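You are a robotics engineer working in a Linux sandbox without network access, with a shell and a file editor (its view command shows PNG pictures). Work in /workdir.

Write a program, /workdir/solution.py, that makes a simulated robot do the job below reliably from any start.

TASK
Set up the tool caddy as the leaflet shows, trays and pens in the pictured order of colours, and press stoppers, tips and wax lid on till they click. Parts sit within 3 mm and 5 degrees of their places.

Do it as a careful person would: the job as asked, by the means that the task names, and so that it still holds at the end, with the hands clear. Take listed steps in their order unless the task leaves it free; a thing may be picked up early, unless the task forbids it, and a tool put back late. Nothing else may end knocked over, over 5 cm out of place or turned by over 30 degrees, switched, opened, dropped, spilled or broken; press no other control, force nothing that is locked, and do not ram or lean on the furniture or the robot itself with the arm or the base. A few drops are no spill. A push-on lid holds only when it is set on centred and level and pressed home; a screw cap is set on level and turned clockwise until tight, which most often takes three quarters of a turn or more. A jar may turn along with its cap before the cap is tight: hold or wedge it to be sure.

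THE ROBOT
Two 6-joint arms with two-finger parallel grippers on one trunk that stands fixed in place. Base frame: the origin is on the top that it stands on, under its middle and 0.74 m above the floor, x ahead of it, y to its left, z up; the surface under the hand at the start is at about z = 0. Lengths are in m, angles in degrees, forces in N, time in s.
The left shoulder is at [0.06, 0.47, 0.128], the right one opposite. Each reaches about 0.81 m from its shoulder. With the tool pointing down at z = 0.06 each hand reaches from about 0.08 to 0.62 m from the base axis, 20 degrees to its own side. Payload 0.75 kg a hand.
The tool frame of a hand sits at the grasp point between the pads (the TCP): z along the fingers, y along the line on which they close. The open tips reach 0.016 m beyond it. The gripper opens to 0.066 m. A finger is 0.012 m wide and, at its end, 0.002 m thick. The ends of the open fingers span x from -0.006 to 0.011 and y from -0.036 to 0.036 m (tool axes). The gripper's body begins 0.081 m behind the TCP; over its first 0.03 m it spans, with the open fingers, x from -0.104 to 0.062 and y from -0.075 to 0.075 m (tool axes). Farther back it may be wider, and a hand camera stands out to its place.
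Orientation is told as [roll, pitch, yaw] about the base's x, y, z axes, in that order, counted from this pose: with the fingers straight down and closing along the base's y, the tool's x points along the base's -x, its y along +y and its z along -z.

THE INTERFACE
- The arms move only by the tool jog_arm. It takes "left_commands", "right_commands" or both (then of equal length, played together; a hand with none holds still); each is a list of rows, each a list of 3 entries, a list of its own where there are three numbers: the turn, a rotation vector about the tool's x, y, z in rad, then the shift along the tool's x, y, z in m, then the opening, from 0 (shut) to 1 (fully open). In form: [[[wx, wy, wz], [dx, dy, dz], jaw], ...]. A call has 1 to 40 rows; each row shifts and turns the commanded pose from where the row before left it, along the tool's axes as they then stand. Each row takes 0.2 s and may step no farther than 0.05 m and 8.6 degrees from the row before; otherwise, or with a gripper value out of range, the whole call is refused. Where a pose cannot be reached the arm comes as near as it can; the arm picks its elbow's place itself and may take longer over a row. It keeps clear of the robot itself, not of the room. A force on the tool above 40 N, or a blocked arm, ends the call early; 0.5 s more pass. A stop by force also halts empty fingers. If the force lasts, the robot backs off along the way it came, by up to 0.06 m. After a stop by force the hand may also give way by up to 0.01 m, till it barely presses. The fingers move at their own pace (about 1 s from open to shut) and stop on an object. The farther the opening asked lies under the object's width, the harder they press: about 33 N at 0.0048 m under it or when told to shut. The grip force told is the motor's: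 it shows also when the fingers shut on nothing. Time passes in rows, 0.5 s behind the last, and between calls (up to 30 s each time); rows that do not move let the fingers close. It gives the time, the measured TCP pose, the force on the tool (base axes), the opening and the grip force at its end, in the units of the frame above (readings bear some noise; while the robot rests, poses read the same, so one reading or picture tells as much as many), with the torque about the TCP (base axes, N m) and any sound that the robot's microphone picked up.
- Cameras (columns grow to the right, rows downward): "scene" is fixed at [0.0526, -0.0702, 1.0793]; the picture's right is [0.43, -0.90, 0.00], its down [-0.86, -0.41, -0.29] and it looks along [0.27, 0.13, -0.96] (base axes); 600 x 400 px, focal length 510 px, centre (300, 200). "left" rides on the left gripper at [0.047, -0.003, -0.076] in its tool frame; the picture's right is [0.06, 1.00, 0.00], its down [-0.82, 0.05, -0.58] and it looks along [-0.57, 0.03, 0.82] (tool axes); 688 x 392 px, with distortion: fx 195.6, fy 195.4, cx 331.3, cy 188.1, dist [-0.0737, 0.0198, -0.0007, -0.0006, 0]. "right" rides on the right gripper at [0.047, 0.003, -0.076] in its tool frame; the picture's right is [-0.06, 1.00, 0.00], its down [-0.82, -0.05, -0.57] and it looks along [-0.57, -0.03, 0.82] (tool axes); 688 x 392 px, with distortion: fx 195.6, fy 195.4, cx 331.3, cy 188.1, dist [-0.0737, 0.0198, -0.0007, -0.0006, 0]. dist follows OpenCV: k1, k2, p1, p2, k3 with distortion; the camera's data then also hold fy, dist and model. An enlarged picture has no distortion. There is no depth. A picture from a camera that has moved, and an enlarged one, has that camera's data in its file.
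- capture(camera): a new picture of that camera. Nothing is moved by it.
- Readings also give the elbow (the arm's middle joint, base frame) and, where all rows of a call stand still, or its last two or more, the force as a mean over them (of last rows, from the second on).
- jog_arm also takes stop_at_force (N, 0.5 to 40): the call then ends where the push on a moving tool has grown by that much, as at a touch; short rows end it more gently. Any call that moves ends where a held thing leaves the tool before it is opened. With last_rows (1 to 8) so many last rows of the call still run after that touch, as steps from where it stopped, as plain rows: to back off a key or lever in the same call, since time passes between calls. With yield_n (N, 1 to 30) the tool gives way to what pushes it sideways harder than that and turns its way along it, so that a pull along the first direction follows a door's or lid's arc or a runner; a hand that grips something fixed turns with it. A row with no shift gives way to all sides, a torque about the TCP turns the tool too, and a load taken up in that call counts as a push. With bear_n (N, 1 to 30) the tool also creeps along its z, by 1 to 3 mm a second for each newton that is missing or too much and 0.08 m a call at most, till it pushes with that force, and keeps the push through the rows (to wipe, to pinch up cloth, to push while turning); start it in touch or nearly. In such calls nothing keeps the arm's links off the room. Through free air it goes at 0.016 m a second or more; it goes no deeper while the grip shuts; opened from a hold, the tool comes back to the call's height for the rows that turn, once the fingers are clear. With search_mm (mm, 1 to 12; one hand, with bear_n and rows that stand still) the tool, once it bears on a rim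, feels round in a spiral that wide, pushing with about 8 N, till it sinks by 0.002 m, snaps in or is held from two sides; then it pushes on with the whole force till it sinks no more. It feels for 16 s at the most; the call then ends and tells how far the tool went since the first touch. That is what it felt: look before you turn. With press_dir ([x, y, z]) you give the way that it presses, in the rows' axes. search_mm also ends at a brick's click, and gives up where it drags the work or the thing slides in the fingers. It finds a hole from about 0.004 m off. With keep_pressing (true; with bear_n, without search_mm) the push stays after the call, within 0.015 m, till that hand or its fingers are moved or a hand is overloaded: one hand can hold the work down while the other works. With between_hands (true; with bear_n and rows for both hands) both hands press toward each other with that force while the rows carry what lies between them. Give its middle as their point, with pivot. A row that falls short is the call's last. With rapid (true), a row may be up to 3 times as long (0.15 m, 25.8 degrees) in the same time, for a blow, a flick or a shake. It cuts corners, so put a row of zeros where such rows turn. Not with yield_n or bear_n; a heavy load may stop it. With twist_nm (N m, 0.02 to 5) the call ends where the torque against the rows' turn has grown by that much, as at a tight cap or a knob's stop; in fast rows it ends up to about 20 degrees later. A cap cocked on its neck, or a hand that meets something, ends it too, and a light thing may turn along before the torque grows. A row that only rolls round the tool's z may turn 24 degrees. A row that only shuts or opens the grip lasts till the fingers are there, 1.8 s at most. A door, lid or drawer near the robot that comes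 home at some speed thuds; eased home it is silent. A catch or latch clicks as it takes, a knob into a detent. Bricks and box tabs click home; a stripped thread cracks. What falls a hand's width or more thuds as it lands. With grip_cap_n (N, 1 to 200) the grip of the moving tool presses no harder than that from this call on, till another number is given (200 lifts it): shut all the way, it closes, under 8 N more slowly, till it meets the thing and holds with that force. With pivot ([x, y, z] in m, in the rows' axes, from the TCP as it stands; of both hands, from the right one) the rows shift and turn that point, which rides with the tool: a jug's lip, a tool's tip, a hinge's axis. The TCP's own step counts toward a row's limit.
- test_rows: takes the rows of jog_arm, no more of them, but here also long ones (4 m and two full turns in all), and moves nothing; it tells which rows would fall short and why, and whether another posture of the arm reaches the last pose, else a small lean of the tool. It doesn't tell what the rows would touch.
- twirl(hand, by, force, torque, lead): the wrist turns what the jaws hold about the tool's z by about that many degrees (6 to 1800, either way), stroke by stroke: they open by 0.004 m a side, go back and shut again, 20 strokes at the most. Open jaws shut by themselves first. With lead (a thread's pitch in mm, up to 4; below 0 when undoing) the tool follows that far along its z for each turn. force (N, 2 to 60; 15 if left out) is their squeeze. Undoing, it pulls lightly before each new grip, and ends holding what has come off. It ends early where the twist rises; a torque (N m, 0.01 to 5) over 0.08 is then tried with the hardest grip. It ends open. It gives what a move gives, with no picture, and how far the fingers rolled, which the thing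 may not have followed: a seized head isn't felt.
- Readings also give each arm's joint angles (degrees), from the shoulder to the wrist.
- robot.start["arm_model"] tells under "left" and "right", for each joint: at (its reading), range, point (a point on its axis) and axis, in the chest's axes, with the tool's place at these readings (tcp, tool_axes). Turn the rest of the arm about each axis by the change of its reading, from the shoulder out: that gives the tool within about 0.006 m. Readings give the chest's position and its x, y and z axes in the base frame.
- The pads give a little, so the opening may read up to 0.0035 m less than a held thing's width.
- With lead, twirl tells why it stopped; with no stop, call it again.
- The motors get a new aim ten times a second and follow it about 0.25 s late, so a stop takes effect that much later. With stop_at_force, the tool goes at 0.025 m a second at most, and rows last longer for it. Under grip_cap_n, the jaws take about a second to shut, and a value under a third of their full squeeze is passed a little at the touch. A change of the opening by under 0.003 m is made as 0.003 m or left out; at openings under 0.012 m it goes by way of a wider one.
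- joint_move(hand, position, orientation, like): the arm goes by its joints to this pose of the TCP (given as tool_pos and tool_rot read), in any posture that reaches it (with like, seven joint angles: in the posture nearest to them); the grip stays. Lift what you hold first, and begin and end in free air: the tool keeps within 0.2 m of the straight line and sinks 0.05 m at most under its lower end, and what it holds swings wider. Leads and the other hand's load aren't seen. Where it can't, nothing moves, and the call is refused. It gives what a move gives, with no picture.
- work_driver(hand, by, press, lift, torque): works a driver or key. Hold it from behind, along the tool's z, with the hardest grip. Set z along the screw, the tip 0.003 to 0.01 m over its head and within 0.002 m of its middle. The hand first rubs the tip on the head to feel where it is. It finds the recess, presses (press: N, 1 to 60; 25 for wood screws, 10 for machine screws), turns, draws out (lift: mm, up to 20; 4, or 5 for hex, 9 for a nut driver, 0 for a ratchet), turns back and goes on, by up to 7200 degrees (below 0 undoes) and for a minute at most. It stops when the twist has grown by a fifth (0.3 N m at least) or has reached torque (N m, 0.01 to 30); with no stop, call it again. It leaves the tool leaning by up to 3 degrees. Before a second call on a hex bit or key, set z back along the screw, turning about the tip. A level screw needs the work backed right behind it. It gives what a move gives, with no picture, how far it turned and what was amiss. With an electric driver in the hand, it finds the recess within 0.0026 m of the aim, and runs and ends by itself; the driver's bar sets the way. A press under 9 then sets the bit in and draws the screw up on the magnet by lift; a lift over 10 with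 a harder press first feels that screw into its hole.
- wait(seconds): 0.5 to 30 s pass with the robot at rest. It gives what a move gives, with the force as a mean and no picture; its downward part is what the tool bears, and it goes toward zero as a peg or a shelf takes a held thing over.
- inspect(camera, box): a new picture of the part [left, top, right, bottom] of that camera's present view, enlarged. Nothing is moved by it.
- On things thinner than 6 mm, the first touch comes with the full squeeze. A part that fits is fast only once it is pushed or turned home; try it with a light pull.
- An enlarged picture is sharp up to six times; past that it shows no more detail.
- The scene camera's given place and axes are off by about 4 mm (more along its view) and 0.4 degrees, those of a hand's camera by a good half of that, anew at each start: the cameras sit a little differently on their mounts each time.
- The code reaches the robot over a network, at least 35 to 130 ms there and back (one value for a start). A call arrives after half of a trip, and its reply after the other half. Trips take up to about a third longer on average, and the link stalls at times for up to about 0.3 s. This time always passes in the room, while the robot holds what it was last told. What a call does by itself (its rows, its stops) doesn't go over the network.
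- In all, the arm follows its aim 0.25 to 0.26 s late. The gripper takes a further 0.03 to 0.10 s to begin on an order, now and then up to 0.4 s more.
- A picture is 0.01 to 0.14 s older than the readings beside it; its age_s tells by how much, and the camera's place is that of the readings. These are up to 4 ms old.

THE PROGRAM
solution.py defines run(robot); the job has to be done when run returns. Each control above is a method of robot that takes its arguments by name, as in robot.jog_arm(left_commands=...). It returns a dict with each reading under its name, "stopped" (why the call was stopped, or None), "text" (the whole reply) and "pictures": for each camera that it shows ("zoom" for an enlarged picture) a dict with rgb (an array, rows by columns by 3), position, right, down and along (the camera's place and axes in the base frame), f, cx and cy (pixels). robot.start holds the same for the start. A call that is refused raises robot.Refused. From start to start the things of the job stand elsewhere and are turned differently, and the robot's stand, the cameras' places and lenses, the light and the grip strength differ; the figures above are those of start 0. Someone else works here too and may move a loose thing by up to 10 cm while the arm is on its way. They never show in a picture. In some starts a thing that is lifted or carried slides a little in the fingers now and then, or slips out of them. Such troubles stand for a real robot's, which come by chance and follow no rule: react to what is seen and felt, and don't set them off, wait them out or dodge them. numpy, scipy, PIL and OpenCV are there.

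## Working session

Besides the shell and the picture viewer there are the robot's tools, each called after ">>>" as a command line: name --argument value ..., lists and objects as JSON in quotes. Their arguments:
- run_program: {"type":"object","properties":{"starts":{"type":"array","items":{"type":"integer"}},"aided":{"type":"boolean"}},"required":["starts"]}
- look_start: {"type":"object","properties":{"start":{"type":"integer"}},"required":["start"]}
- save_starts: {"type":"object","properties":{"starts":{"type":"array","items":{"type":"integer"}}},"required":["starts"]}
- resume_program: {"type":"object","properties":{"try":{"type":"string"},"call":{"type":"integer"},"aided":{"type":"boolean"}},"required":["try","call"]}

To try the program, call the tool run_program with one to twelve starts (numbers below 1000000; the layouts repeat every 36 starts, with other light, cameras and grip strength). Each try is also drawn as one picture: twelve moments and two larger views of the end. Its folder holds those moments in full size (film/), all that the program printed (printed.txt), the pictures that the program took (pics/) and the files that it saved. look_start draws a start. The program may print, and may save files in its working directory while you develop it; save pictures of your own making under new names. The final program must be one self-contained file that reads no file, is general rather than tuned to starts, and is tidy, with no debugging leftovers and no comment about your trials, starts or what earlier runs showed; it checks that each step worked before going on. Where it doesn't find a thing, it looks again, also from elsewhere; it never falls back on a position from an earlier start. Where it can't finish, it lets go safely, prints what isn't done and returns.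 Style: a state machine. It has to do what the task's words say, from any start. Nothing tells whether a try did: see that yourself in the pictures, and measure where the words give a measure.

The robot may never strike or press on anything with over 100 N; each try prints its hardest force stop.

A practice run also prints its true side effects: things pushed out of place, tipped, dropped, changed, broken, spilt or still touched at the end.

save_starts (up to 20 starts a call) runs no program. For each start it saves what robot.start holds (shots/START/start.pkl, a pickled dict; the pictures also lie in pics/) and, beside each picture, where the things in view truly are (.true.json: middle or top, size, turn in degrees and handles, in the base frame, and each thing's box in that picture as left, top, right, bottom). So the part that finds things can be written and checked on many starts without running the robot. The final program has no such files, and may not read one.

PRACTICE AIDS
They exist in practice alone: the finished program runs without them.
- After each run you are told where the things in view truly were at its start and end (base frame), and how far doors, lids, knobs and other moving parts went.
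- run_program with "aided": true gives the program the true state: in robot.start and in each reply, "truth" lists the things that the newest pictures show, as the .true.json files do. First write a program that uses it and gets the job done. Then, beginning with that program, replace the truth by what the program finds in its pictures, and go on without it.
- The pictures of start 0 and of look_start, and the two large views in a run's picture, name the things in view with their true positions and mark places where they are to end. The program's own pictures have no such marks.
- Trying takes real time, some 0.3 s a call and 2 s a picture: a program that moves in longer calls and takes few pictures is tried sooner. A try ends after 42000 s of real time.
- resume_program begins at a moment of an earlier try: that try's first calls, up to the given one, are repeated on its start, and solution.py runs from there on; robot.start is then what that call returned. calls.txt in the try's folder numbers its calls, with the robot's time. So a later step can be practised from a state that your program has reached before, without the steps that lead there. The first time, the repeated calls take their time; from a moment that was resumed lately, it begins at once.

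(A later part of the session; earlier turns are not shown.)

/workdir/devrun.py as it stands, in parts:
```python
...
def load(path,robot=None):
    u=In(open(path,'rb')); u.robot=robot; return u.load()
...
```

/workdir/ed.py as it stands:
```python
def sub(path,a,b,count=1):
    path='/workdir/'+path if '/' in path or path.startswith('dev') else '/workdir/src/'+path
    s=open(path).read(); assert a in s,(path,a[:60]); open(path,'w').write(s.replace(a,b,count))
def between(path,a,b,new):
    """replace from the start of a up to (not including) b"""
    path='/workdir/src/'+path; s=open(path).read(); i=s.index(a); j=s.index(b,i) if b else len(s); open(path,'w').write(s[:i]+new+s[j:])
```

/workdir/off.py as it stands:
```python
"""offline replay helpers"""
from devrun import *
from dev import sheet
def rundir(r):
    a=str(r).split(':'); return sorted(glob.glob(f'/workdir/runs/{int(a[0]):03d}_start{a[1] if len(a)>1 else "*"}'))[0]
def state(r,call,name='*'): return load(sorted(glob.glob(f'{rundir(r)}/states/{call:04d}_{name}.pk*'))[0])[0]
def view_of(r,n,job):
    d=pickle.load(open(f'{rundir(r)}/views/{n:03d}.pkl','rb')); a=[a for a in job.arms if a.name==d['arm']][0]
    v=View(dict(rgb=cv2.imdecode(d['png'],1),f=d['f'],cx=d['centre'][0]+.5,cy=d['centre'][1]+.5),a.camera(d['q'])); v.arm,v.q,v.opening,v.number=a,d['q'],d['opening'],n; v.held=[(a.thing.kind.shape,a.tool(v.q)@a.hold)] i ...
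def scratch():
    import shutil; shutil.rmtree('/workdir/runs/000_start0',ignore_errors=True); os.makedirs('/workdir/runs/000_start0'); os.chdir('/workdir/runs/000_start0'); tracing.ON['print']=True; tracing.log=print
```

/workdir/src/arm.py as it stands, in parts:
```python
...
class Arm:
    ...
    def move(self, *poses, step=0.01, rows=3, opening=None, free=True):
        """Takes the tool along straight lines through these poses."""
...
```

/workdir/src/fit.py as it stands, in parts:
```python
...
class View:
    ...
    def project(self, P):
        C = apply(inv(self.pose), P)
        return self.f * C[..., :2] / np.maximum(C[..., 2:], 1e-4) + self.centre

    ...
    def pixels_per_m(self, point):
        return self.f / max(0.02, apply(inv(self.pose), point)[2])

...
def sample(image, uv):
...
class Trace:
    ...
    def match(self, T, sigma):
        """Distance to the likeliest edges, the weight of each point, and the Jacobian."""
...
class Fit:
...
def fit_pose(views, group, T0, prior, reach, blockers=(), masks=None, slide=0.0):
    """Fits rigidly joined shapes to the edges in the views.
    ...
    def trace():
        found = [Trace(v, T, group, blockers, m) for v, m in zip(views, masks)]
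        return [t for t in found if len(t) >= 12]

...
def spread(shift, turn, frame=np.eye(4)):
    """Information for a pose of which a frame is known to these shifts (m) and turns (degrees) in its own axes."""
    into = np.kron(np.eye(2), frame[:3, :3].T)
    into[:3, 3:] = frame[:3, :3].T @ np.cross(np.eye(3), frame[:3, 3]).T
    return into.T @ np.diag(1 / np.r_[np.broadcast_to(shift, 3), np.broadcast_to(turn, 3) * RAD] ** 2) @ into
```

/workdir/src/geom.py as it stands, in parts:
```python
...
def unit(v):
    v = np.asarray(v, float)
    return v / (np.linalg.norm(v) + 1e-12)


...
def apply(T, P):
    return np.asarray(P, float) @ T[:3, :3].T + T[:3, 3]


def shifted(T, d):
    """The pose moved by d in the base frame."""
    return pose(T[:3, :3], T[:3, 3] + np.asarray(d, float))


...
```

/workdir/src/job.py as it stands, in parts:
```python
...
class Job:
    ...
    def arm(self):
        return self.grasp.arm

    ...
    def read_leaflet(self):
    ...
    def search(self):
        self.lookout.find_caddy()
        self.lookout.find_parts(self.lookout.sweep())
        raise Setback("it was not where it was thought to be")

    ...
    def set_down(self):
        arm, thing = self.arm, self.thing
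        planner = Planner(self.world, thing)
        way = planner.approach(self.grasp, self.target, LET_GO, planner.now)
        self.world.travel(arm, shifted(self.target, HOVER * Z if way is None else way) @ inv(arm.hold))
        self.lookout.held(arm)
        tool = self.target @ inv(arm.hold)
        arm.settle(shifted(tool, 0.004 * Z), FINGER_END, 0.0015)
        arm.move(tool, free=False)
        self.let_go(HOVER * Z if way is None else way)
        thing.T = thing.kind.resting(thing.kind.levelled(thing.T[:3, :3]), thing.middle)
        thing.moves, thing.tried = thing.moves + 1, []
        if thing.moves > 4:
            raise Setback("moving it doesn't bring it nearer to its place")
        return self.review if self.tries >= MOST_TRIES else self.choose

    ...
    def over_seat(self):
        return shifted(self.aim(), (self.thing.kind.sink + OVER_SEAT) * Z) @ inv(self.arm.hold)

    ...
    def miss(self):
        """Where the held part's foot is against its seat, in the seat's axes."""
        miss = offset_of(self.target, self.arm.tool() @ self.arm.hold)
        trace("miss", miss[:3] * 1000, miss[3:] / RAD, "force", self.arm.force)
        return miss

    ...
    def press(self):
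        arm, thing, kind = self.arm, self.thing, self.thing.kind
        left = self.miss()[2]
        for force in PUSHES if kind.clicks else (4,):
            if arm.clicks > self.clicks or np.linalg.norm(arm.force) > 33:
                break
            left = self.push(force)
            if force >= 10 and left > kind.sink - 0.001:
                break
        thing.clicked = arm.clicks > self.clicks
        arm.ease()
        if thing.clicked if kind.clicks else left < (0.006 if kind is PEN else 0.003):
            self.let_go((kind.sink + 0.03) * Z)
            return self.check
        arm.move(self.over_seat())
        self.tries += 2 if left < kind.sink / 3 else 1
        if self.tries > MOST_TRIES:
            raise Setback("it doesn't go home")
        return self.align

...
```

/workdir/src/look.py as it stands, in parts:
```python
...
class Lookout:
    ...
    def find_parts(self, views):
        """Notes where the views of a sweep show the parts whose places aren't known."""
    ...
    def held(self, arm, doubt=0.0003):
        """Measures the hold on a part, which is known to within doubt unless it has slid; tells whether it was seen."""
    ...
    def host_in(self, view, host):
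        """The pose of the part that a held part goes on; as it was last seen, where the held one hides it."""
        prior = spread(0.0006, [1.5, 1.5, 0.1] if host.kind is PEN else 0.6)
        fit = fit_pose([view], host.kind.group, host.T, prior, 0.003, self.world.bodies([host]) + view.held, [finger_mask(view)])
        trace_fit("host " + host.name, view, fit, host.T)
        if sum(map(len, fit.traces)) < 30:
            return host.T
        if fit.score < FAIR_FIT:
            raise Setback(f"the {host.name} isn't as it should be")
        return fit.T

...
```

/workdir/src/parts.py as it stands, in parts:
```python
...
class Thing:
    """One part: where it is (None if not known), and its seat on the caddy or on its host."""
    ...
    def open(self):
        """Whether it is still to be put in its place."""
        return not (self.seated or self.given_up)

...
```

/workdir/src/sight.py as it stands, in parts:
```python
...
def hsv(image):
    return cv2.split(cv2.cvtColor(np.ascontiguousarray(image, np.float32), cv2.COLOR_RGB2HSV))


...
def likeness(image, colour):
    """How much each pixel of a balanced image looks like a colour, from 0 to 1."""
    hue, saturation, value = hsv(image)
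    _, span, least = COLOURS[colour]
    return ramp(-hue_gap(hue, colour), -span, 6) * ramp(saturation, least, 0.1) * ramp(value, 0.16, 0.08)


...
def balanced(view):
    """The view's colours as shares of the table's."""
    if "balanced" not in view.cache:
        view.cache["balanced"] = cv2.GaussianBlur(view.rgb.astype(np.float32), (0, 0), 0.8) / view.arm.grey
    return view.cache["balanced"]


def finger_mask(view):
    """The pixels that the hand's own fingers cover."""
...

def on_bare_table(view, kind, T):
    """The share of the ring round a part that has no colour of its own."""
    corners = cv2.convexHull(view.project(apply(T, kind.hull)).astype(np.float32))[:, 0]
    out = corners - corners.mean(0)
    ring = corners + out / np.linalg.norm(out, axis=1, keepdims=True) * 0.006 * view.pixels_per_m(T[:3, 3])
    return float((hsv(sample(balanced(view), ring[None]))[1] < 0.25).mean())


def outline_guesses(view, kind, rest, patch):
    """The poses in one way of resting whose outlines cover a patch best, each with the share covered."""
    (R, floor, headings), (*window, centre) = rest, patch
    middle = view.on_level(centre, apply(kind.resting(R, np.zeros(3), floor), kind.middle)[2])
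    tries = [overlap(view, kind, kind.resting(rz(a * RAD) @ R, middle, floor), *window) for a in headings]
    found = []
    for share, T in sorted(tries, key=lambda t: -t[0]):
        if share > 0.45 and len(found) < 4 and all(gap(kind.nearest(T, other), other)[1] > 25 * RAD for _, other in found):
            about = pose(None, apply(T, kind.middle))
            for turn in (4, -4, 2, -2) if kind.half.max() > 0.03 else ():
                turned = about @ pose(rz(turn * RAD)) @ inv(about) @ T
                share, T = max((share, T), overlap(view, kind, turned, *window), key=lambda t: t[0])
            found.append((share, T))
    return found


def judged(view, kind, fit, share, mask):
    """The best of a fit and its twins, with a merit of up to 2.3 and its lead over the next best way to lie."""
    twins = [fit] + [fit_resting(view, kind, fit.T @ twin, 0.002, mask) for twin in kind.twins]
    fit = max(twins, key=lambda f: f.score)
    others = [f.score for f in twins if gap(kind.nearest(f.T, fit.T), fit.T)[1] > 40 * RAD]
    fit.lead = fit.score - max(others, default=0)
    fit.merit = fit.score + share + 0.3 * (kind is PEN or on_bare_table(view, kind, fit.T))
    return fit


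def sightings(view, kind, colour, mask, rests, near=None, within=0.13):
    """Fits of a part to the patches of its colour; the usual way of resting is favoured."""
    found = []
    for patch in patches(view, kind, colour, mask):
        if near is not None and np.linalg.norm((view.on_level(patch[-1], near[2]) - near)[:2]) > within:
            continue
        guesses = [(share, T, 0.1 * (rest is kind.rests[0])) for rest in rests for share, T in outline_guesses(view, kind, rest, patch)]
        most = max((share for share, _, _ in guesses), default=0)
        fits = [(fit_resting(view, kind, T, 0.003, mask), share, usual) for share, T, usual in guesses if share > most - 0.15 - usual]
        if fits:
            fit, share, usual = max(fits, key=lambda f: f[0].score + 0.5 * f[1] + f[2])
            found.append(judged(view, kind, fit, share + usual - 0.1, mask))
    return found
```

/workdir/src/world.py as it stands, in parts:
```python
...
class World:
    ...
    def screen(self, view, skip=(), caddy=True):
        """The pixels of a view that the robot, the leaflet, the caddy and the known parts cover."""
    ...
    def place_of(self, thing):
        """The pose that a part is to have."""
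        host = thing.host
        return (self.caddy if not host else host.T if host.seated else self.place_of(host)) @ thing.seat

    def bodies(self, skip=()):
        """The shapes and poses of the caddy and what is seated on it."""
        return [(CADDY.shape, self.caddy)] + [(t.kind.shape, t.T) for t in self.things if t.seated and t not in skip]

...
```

```bash
cd /workdir && cat > t30.py <<'E'
from off import *
import re
res={0:[],1:[]}
def wood_beside(view,T):
    side=unit(np.cross(T[:3,2],Z))
    P=np.vstack([apply(T,np.linspace(0.02,0.085,12)[:,None]*Z)+s*0.012*side for s in (-1,1)])
    c=sample(balanced(view),view.project(P)[None])
    return float(likeness(c,'wood').mean()), float(np.median(hsv(c)[1]))
for run in sorted(glob.glob('runs/03[01]_start*')):
    r=run[5:8]+':'+run.split('start')[1]
    L=open(run+'/trace.txt').read().split('\n')
    for i,l in enumerate(L):
        m=re.match(r'\[(\d+) .*\] plan',l)
        if m and re.search(r'fit \d+_examine-(purple|orange|teal)-pen',L[i-1]):
            job=state(r,int(m[1]),'plan'); n=int(re.search(r'fit (\d+)',L[i-1])[1]); v=view_of(r,n,job)
            res[min(1,job.thing.moves)].append('%.1f/%.1f'%wood_beside(v,job.thing.T))
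for k in res: print(k,*res[k])
E
python3 t30.py
```

```text
0 1.0/0.5 1.0/0.5 1.0/0.5 0.6/0.5 1.0/0.5 1.0/0.5 1.0/0.5 1.0/0.5 1.0/0.6 1.0/0.5 1.0/0.5 1.0/0.5 1.0/0.5 1.0/0.6 1.0/0.5 1.0/0.5 1.0/0.5 1.0/0.5 1.0/0.5 1.0/0.5 1.0/0.5 1.0/0.5 1.0/0.5 1.0/0.6 0.6/0.5 1.0/0.5 1.0/0.5 1.0/0.5 1.0/0.5 1.0/0.5 1.0/0.6 1.0/0.6 1.0/0.5 0.6/0.5 1.0/0.5 1.0/0.5 0.6/0.5 1.0/0.5 1.0/0.5 1.0/0.5 1.0/0.5 1.0/0.5 1.0/0.5 1.0/0.5 1.0/0.6 1.0/0.5 0.6/0.5 1.0/0.6 1.0/0.6
1 0.0/0.0 0.0/0.0 0.0/0.0 0.0/0.0 0.0/0.0 0.0/0.0 0.0/0.0 0.0/0.0 0.0/0.0 0.0/0.0 0.0/0.0 0.0/0.0 0.0/0.0 0.0/0.0 0.0/0.0 0.0/0.0 0.0/0.0 0.0/0.0 0.0/0.0 0.0/0.0 0.0/0.0
```

```bash
cd /workdir && python3 t28.py lid 031 030 | cut -c1-150; python3 t28.py stopper 031 | awk 'NR%3==0 || /\| s $/' | cut -c1-150
```

```text
030:13 461 h 0.1 6.1/1.7/4 2.2/0.8/2 1.7/0.4/7 1.6/0.3/13 * 0.7/0.2/15 | s 1.6
030:29 385 h 0.2 6.3/0.9/3 2.9/0.2/3 2.7/0.4/4 1.9/0.8/15 1.8/0.8/16 * 0.3/0.5/22L7 | s 1.5
030:3 439 h 0.5 5.7/0.9/5 5.3/1.3/12 5.6/0.7/6 5.5/0.8/10 | s 
030:3 450 h 0.6 5.0/1.1/2 2.3/0.9/6 2.1/0.7/6 2.0/0.7/10 1.8/0.7/14 * 0.3/0.7/21 | s 1.5
030:4 430 h 0.4 5.1/0.1/5 2.3/0.9/4 2.1/0.7/5 1.9/0.4/12 1.7/0.1/14 1.6/0.2/18 * 0.8/0.2/22 | s 1.2
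030:5 365 h 0.2 5.7/0.9/6 3.4/1.1/6 2.1/0.3/8 * 1.0/0.2/13 | s 1.9
031:10 359 h 0.5 5.6/0.8/3 2.2/0.1/3 1.4/0.6/12 * 0.7/0.1/11 | s 1.3
031:11 345 h 0.3 3.9/0.4/3 2.8/0.7/4 2.1/0.1/6 1.8/0.5/14 1.6/0.7/18 * 0.7/0.3/18 | s 1.7
031:12 416 h 0.2 4.4/0.6/2 2.5/0.5/3 2.0/0.3/6L7 * 0.8/0.2/12 | s 2.0
031:14 388 h 0.3 5.6/0.1/4 1.9/0.4/5 1.6/0.7/15 1.7/0.5/15 1.5/0.1/17 * 0.6/0.1/20 | s 2.5
031:15 369 h 0.8 5.3/1.2/3 1.7/0.3/4 1.2/0.9/9 1.3/0.9/9 1.2/0.7/15 * 0.0/0.3/24L11 | s 1.6
031:16 381 h 0.3 5.0/0.9/4 1.7/0.6/3 1.5/0.6/5L8 1.4/0.4/11 1.1/0.4/14 * 0.2/0.2/19 | s 1.5
031:17 396 h 0.5 6.8/2.0/6 4.1/1.3/8 2.0/0.2/6 1.0/0.5/13 * 0.1/0.5/17 | s 1.0
031:18 337 h 0.0 3.5/0.8/4 1.9/0.7/7 1.9/0.4/11 * 0.8/0.4/16L9 | s 1.1
031:19 345 h 0.2 5.7/0.9/3 2.1/0.7/2 1.6/0.5/6L8 1.4/0.4/9L8 * 0.0/0.4/14 | s 1.8
031:20 384 h 0.2 5.2/0.6/4 2.7/0.3/2 2.4/0.6/6 2.2/0.5/9 * 0.9/0.4/17L7 | s 1.9
031:8 359 h 0.6 3.7/1.1/3 2.6/0.8/5 2.1/0.9/13L9 2.0/0.6/8 1.7/0.4/13L8 * 0.4/0.4/21 | s 1.3
031:9 404 h 0.5 6.2/1.4/6 4.7/1.0/7 2.5/1.2/4 1.9/0.4/13 * 0.9/0.3/21 | s 1.6
031:10 275 h -0.4 11.3/0.6/3 2.4/0.6/3 1.6/0.6/8 1.3/0.3/10L7 * 0.3/0.1/19L6 | s 0.9
031:11 222 h 0.1 13.3/0.4/3 2.8/0.7/3 1.3/0.4/7 1.1/0.8/11 0.6/1.0/17 * -0.2/0.9/23 | s 2.2
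031:12 236 h 0.1 13.0/0.7/4 3.4/0.5/3 0.9/0.3/5 0.6/0.4/13 0.6/0.3/15L7 * -0.5/0.0/22 | s 1.1
031:12 351 h 0.0 14.0/1.7/3 13.2/3.6/13 13.7/1.2/1 13.4/1.0/10 | s 
031:14 264 h -0.1 8.9/0.9/3 3.3/1.3/3 1.6/1.2/4L10 1.3/1.1/8L10 * -0.0/0.6/18L7 | s 1.4
031:15 212 h -0.1 12.2/1.4/5 1.4/0.4/3 1.0/0.6/9 1.0/0.6/10 0.7/0.5/15 * -0.5/0.2/19 | s 1.5
031:15 310 h 0.0 11.6/0.3/2L7 1.5/0.7/2 1.2/0.7/8 * -0.0/0.5/16 | s 0.5
031:16 271 h -0.4 11.7/0.4/3 0.9/0.3/2L6 0.4/0.7/8 0.0/0.5/13 -0.0/0.7/16L12 -0.1/0.0/14 * -0.8/0.6/22 | s 0.9
031:17 247 h 0.1 12.2/0.5/2 2.8/0.6/3 * -0.2/0.5/6 | s 1.2
031:18 190 h -0.4 11.7/0.7/3 3.7/1.2/3 1.4/0.6/6 1.2/0.6/13 1.2/0.6/15 1.0/0.3/19 * -0.1/0.6/23 | s 1.9
031:18 278 h -0.1 11.7/0.2/3 3.7/0.4/2 1.0/0.9/6 0.8/0.4/11L6 * -0.1/0.3/15 | s 2.2
031:19 247 h 0.0 12.8/0.1/2 3.8/0.3/2 1.0/0.9/5L10 0.9/0.2/11L7 * -0.3/0.3/18L8 | s 1.2
031:20 248 h 0.4 12.5/0.7/3 1.6/1.1/2 * 0.2/0.3/8 | s 1.2
031:8 219 h -0.0 12.2/0.7/3 2.2/0.4/3 0.8/0.2/10 0.6/0.4/15 * -0.3/0.2/18 | s 1.5
031:8 309 h -0.2 11.1/0.9/2 2.3/0.6/4 1.6/0.5/3 1.5/0.9/15 * 0.5/0.4/19 | s 1.5
031:9 203 h -0.0 13.8/1.3/6 13.6/3.2/11 13.8/1.5/6 13.5/0.8/13 | s 
031:9 245 h -0.0 11.7/0.7/2 2.4/0.4/2 1.4/0.1/9 * 0.4/0.7/10 | s 1.7
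```

```bash
cd /workdir && cat > e1.py <<'E'
from ed import *
between('sight.py','def on_bare_table(','def outline_guesses(','''def on_its_ground(view, kind, T):
    """How well what is seen round a part agrees with its height, from 0 to 1: bare table, or the wood of the pens' rest."""
    if kind is PEN:
        beside = [apply(T, z * Z) + side * unit(np.cross(T[:3, 2], Z)) for z in np.linspace(0.02, 0.085, 12) for side in (-0.012, 0.012)]
        wood = min(1.0, 2 * likeness(sample(balanced(view), view.project(beside)[None]), "wood").mean())
        return wood if T[2, 3] > PEN_REST_FLOOR else 1 - wood
    corners = cv2.convexHull(view.project(apply(T, kind.hull)).astype(np.float32))[:, 0]
    out = corners - corners.mean(0)
    ring = corners + out / np.linalg.norm(out, axis=1, keepdims=True) * 0.006 * view.pixels_per_m(T[:3, 3])
    return float((hsv(sample(balanced(view), ring[None]))[1] < 0.25).mean())


''')
sub('sight.py','0.3 * (kind is PEN or on_bare_table(view, kind, fit.T))','0.3 * on_its_ground(view, kind, fit.T)')
sub('sight.py','''        most = max((share for share, _, _ in guesses), default=0)
''','''        if kind is PEN:
            guesses = [(share, T, 0.1) for share, T, _ in guesses if on_its_ground(view, kind, T) > 0.4]
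        most = max((share for share, _, _ in guesses), default=0)
''')
sub('look.py','''spread(0.0006, [1.5, 1.5, 0.1] if host.kind is PEN else 0.6)''','''spread([0.0006, 0.0006, 0.00002], [1.5, 1.5, 0.1] if host.kind is PEN else 0.6)''')
sub('job.py','''            if force >= 10 and left > kind.sink - 0.001:
                break
''','''            if force >= 10 and not -0.0025 < left < kind.sink - 0.001:
                break
''')
sub('job.py','''        arm.move(self.over_seat())
        self.tries +=''','''        self.lookout.held(arm)
        arm.move(shifted(self.target, max(left, self.miss()[2]) * Z) @ inv(arm.hold), self.over_seat())
        self.tries +=''')
E
python3 e1.py; cat > t31.py <<'E'
from off import *
import re
# host fits of pens with the height fixed
out=[]
for run in sorted(glob.glob('runs/031_start*')):
    r=run[5:8]+':'+run.split('start')[1]
    L=open(run+'/trace.txt').read().split('\n')
    for i,l in enumerate(L):
        m=re.match(r'\[(\d+) .*\] insert tip',l)
        if m:
            job=state(r,int(m[1]),'insert'); n=int(re.search(r'fit (\d+)',L[i-1])[1]); v=view_of(r,n,job); h=job.thing.host
            job.lookout.last=None
            prior=spread([0.0006,0.0006,0.00002],[1.5,1.5,0.1])
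            f=fit_pose([v],PEN.group,h.T,prior,0.003,job.world.bodies([h])+v.held,[finger_mask(v)])
            old=job.world.place_of(job.thing)@job.seat_error
            d=((f.T@TIP_SEAT)[:3,3]-old[:3,3])*1000
            out.append(f"{L[i-1].split()[3]}>{f.score:.2f} z{(f.T[2,3]-h.T[2,3])*1000:.1f} d{np.hypot(*d[:2]):.1f} lean{np.linalg.norm(((f.T@TIP_SEAT)[:2,3]-(h.T@TIP_SEAT)[:2,3]))*1000:.1f}")
print(*out,sep=' | ')
for r,c,n in (('31:18',366,117),('31:18',372,120),('31:9',448,140)):
    job=state(r,c,'locate'); v=view_of(r,n,job); th=job.thing
    print([(round(f.merit,2),round(f.score,2),round(f.T[2,3]*1000,1)) for f in sightings(v,PEN,'purple',job.world.screen(v,[th]),PEN.rests,th.middle,0.03)])
E
python3 t31.py
```

```text
0.90>0.87 z0.0 d0.9 lean0.5 | 0.83>0.80 z-0.0 d0.3 lean0.1 | 0.84>0.78 z0.0 d1.5 lean1.3 | 0.89>0.87 z-0.0 d0.9 lean0.1 | 0.87>0.83 z0.0 d1.1 lean0.2 | 0.86>0.80 z-0.0 d0.4 lean0.3 | 0.89>0.88 z0.0 d0.7 lean1.1 | 0.77>0.77 z-0.0 d0.0 lean0.4 | 0.81>0.79 z0.0 d0.2 lean0.1 | 0.90>0.90 z-0.0 d0.2 lean0.2 | 0.83>0.85 z0.0 d0.3 lean0.1 | 0.99>0.99 z0.0 d0.5 lean0.5 | 0.93>0.89 z0.0 d2.1 lean0.2 | 0.87>0.86 z0.0 d0.1 lean0.1 | 0.92>0.92 z0.0 d0.1 lean0.3 | 0.87>0.87 z0.0 d0.1 lean0.2 | 0.84>0.83 z0.0 d0.2 lean0.2 | 0.82>0.80 z0.0 d0.8 lean0.1 | 0.82>0.83 z0.0 d0.2 lean0.7 | 0.88>0.88 z0.0 d0.6 lean0.1 | 0.88>0.87 z0.0 d0.2 lean0.2 | 0.85>0.81 z0.0 d0.2 lean0.2 | 0.90>0.87 z0.0 d0.7 lean0.4 | 0.89>0.88 z-0.0 d0.2 lean0.2 | 0.79>0.71 z0.0 d0.3 lean0.2 | 0.84>0.84 z-0.0 d0.1 lean0.1 | 0.85>0.86 z0.0 d0.5 lean0.7 | 0.93>0.92 z0.0 d1.7 lean1.7 | 1.00>0.99 z0.0 d1.1 lean1.1 | 0.82>0.81 z0.0 d0.3 lean0.9 | 0.85>0.82 z0.0 d0.7 lean0.2 | 0.85>0.84 z0.0 d0.5 lean0.1
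[(np.float32(2.11), 0.98, np.float64(7.1))]
[(np.float32(2.11), 0.96, np.float64(5.8))]
[(np.float32(2.12), 0.98, np.float64(7.6))]
```

```bash
cd /workdir && cat > t32.py <<'E'
from off import *
from multiprocessing import Pool
def go(run):
    job=load(sorted(glob.glob(run+'/states/*read_leaflet.pkl'))[0])[0]; w=job.world; w.wall=getattr(w,'wall',0.74)
    w.things=[Thing(PEN,c,s) for c,s in zip(PEN.colours,PEN_SEATS)]
    job.lookout.find_parts(job.views)
    return run[-7:],[None if t.T is None else round(t.T[2,3]*1000) for t in w.things]
print(Pool(6).map(go,sorted(glob.glob('runs/03[01]_start*'))))
E
python3 t32.py; nproc
```

```text
[('start13', [19, 19, 19]), ('start29', [19, 19, 19]), ('_start3', [19, 19, 19]), ('_start4', [19, 19, 19]), ('_start5', [19, 19, 19]), ('_start6', [19, 19, 18]), ('start10', [19, 19, 19]), ('start11', [19, 19, 19]), ('start12', [19, 19, 19]), ('start14', [19, 19, 19]), ('start15', [18, 19, 19]), ('start16', [19, 19, 19]), ('start17', [19, 18, 19]), ('start18', [19, 19, 19]), ('start19', [19, 19, 19]), ('start20', [19, 19, 19]), ('_start8', [19, 19, 19]), ('_start9', [19, 19, 19])]
2
```

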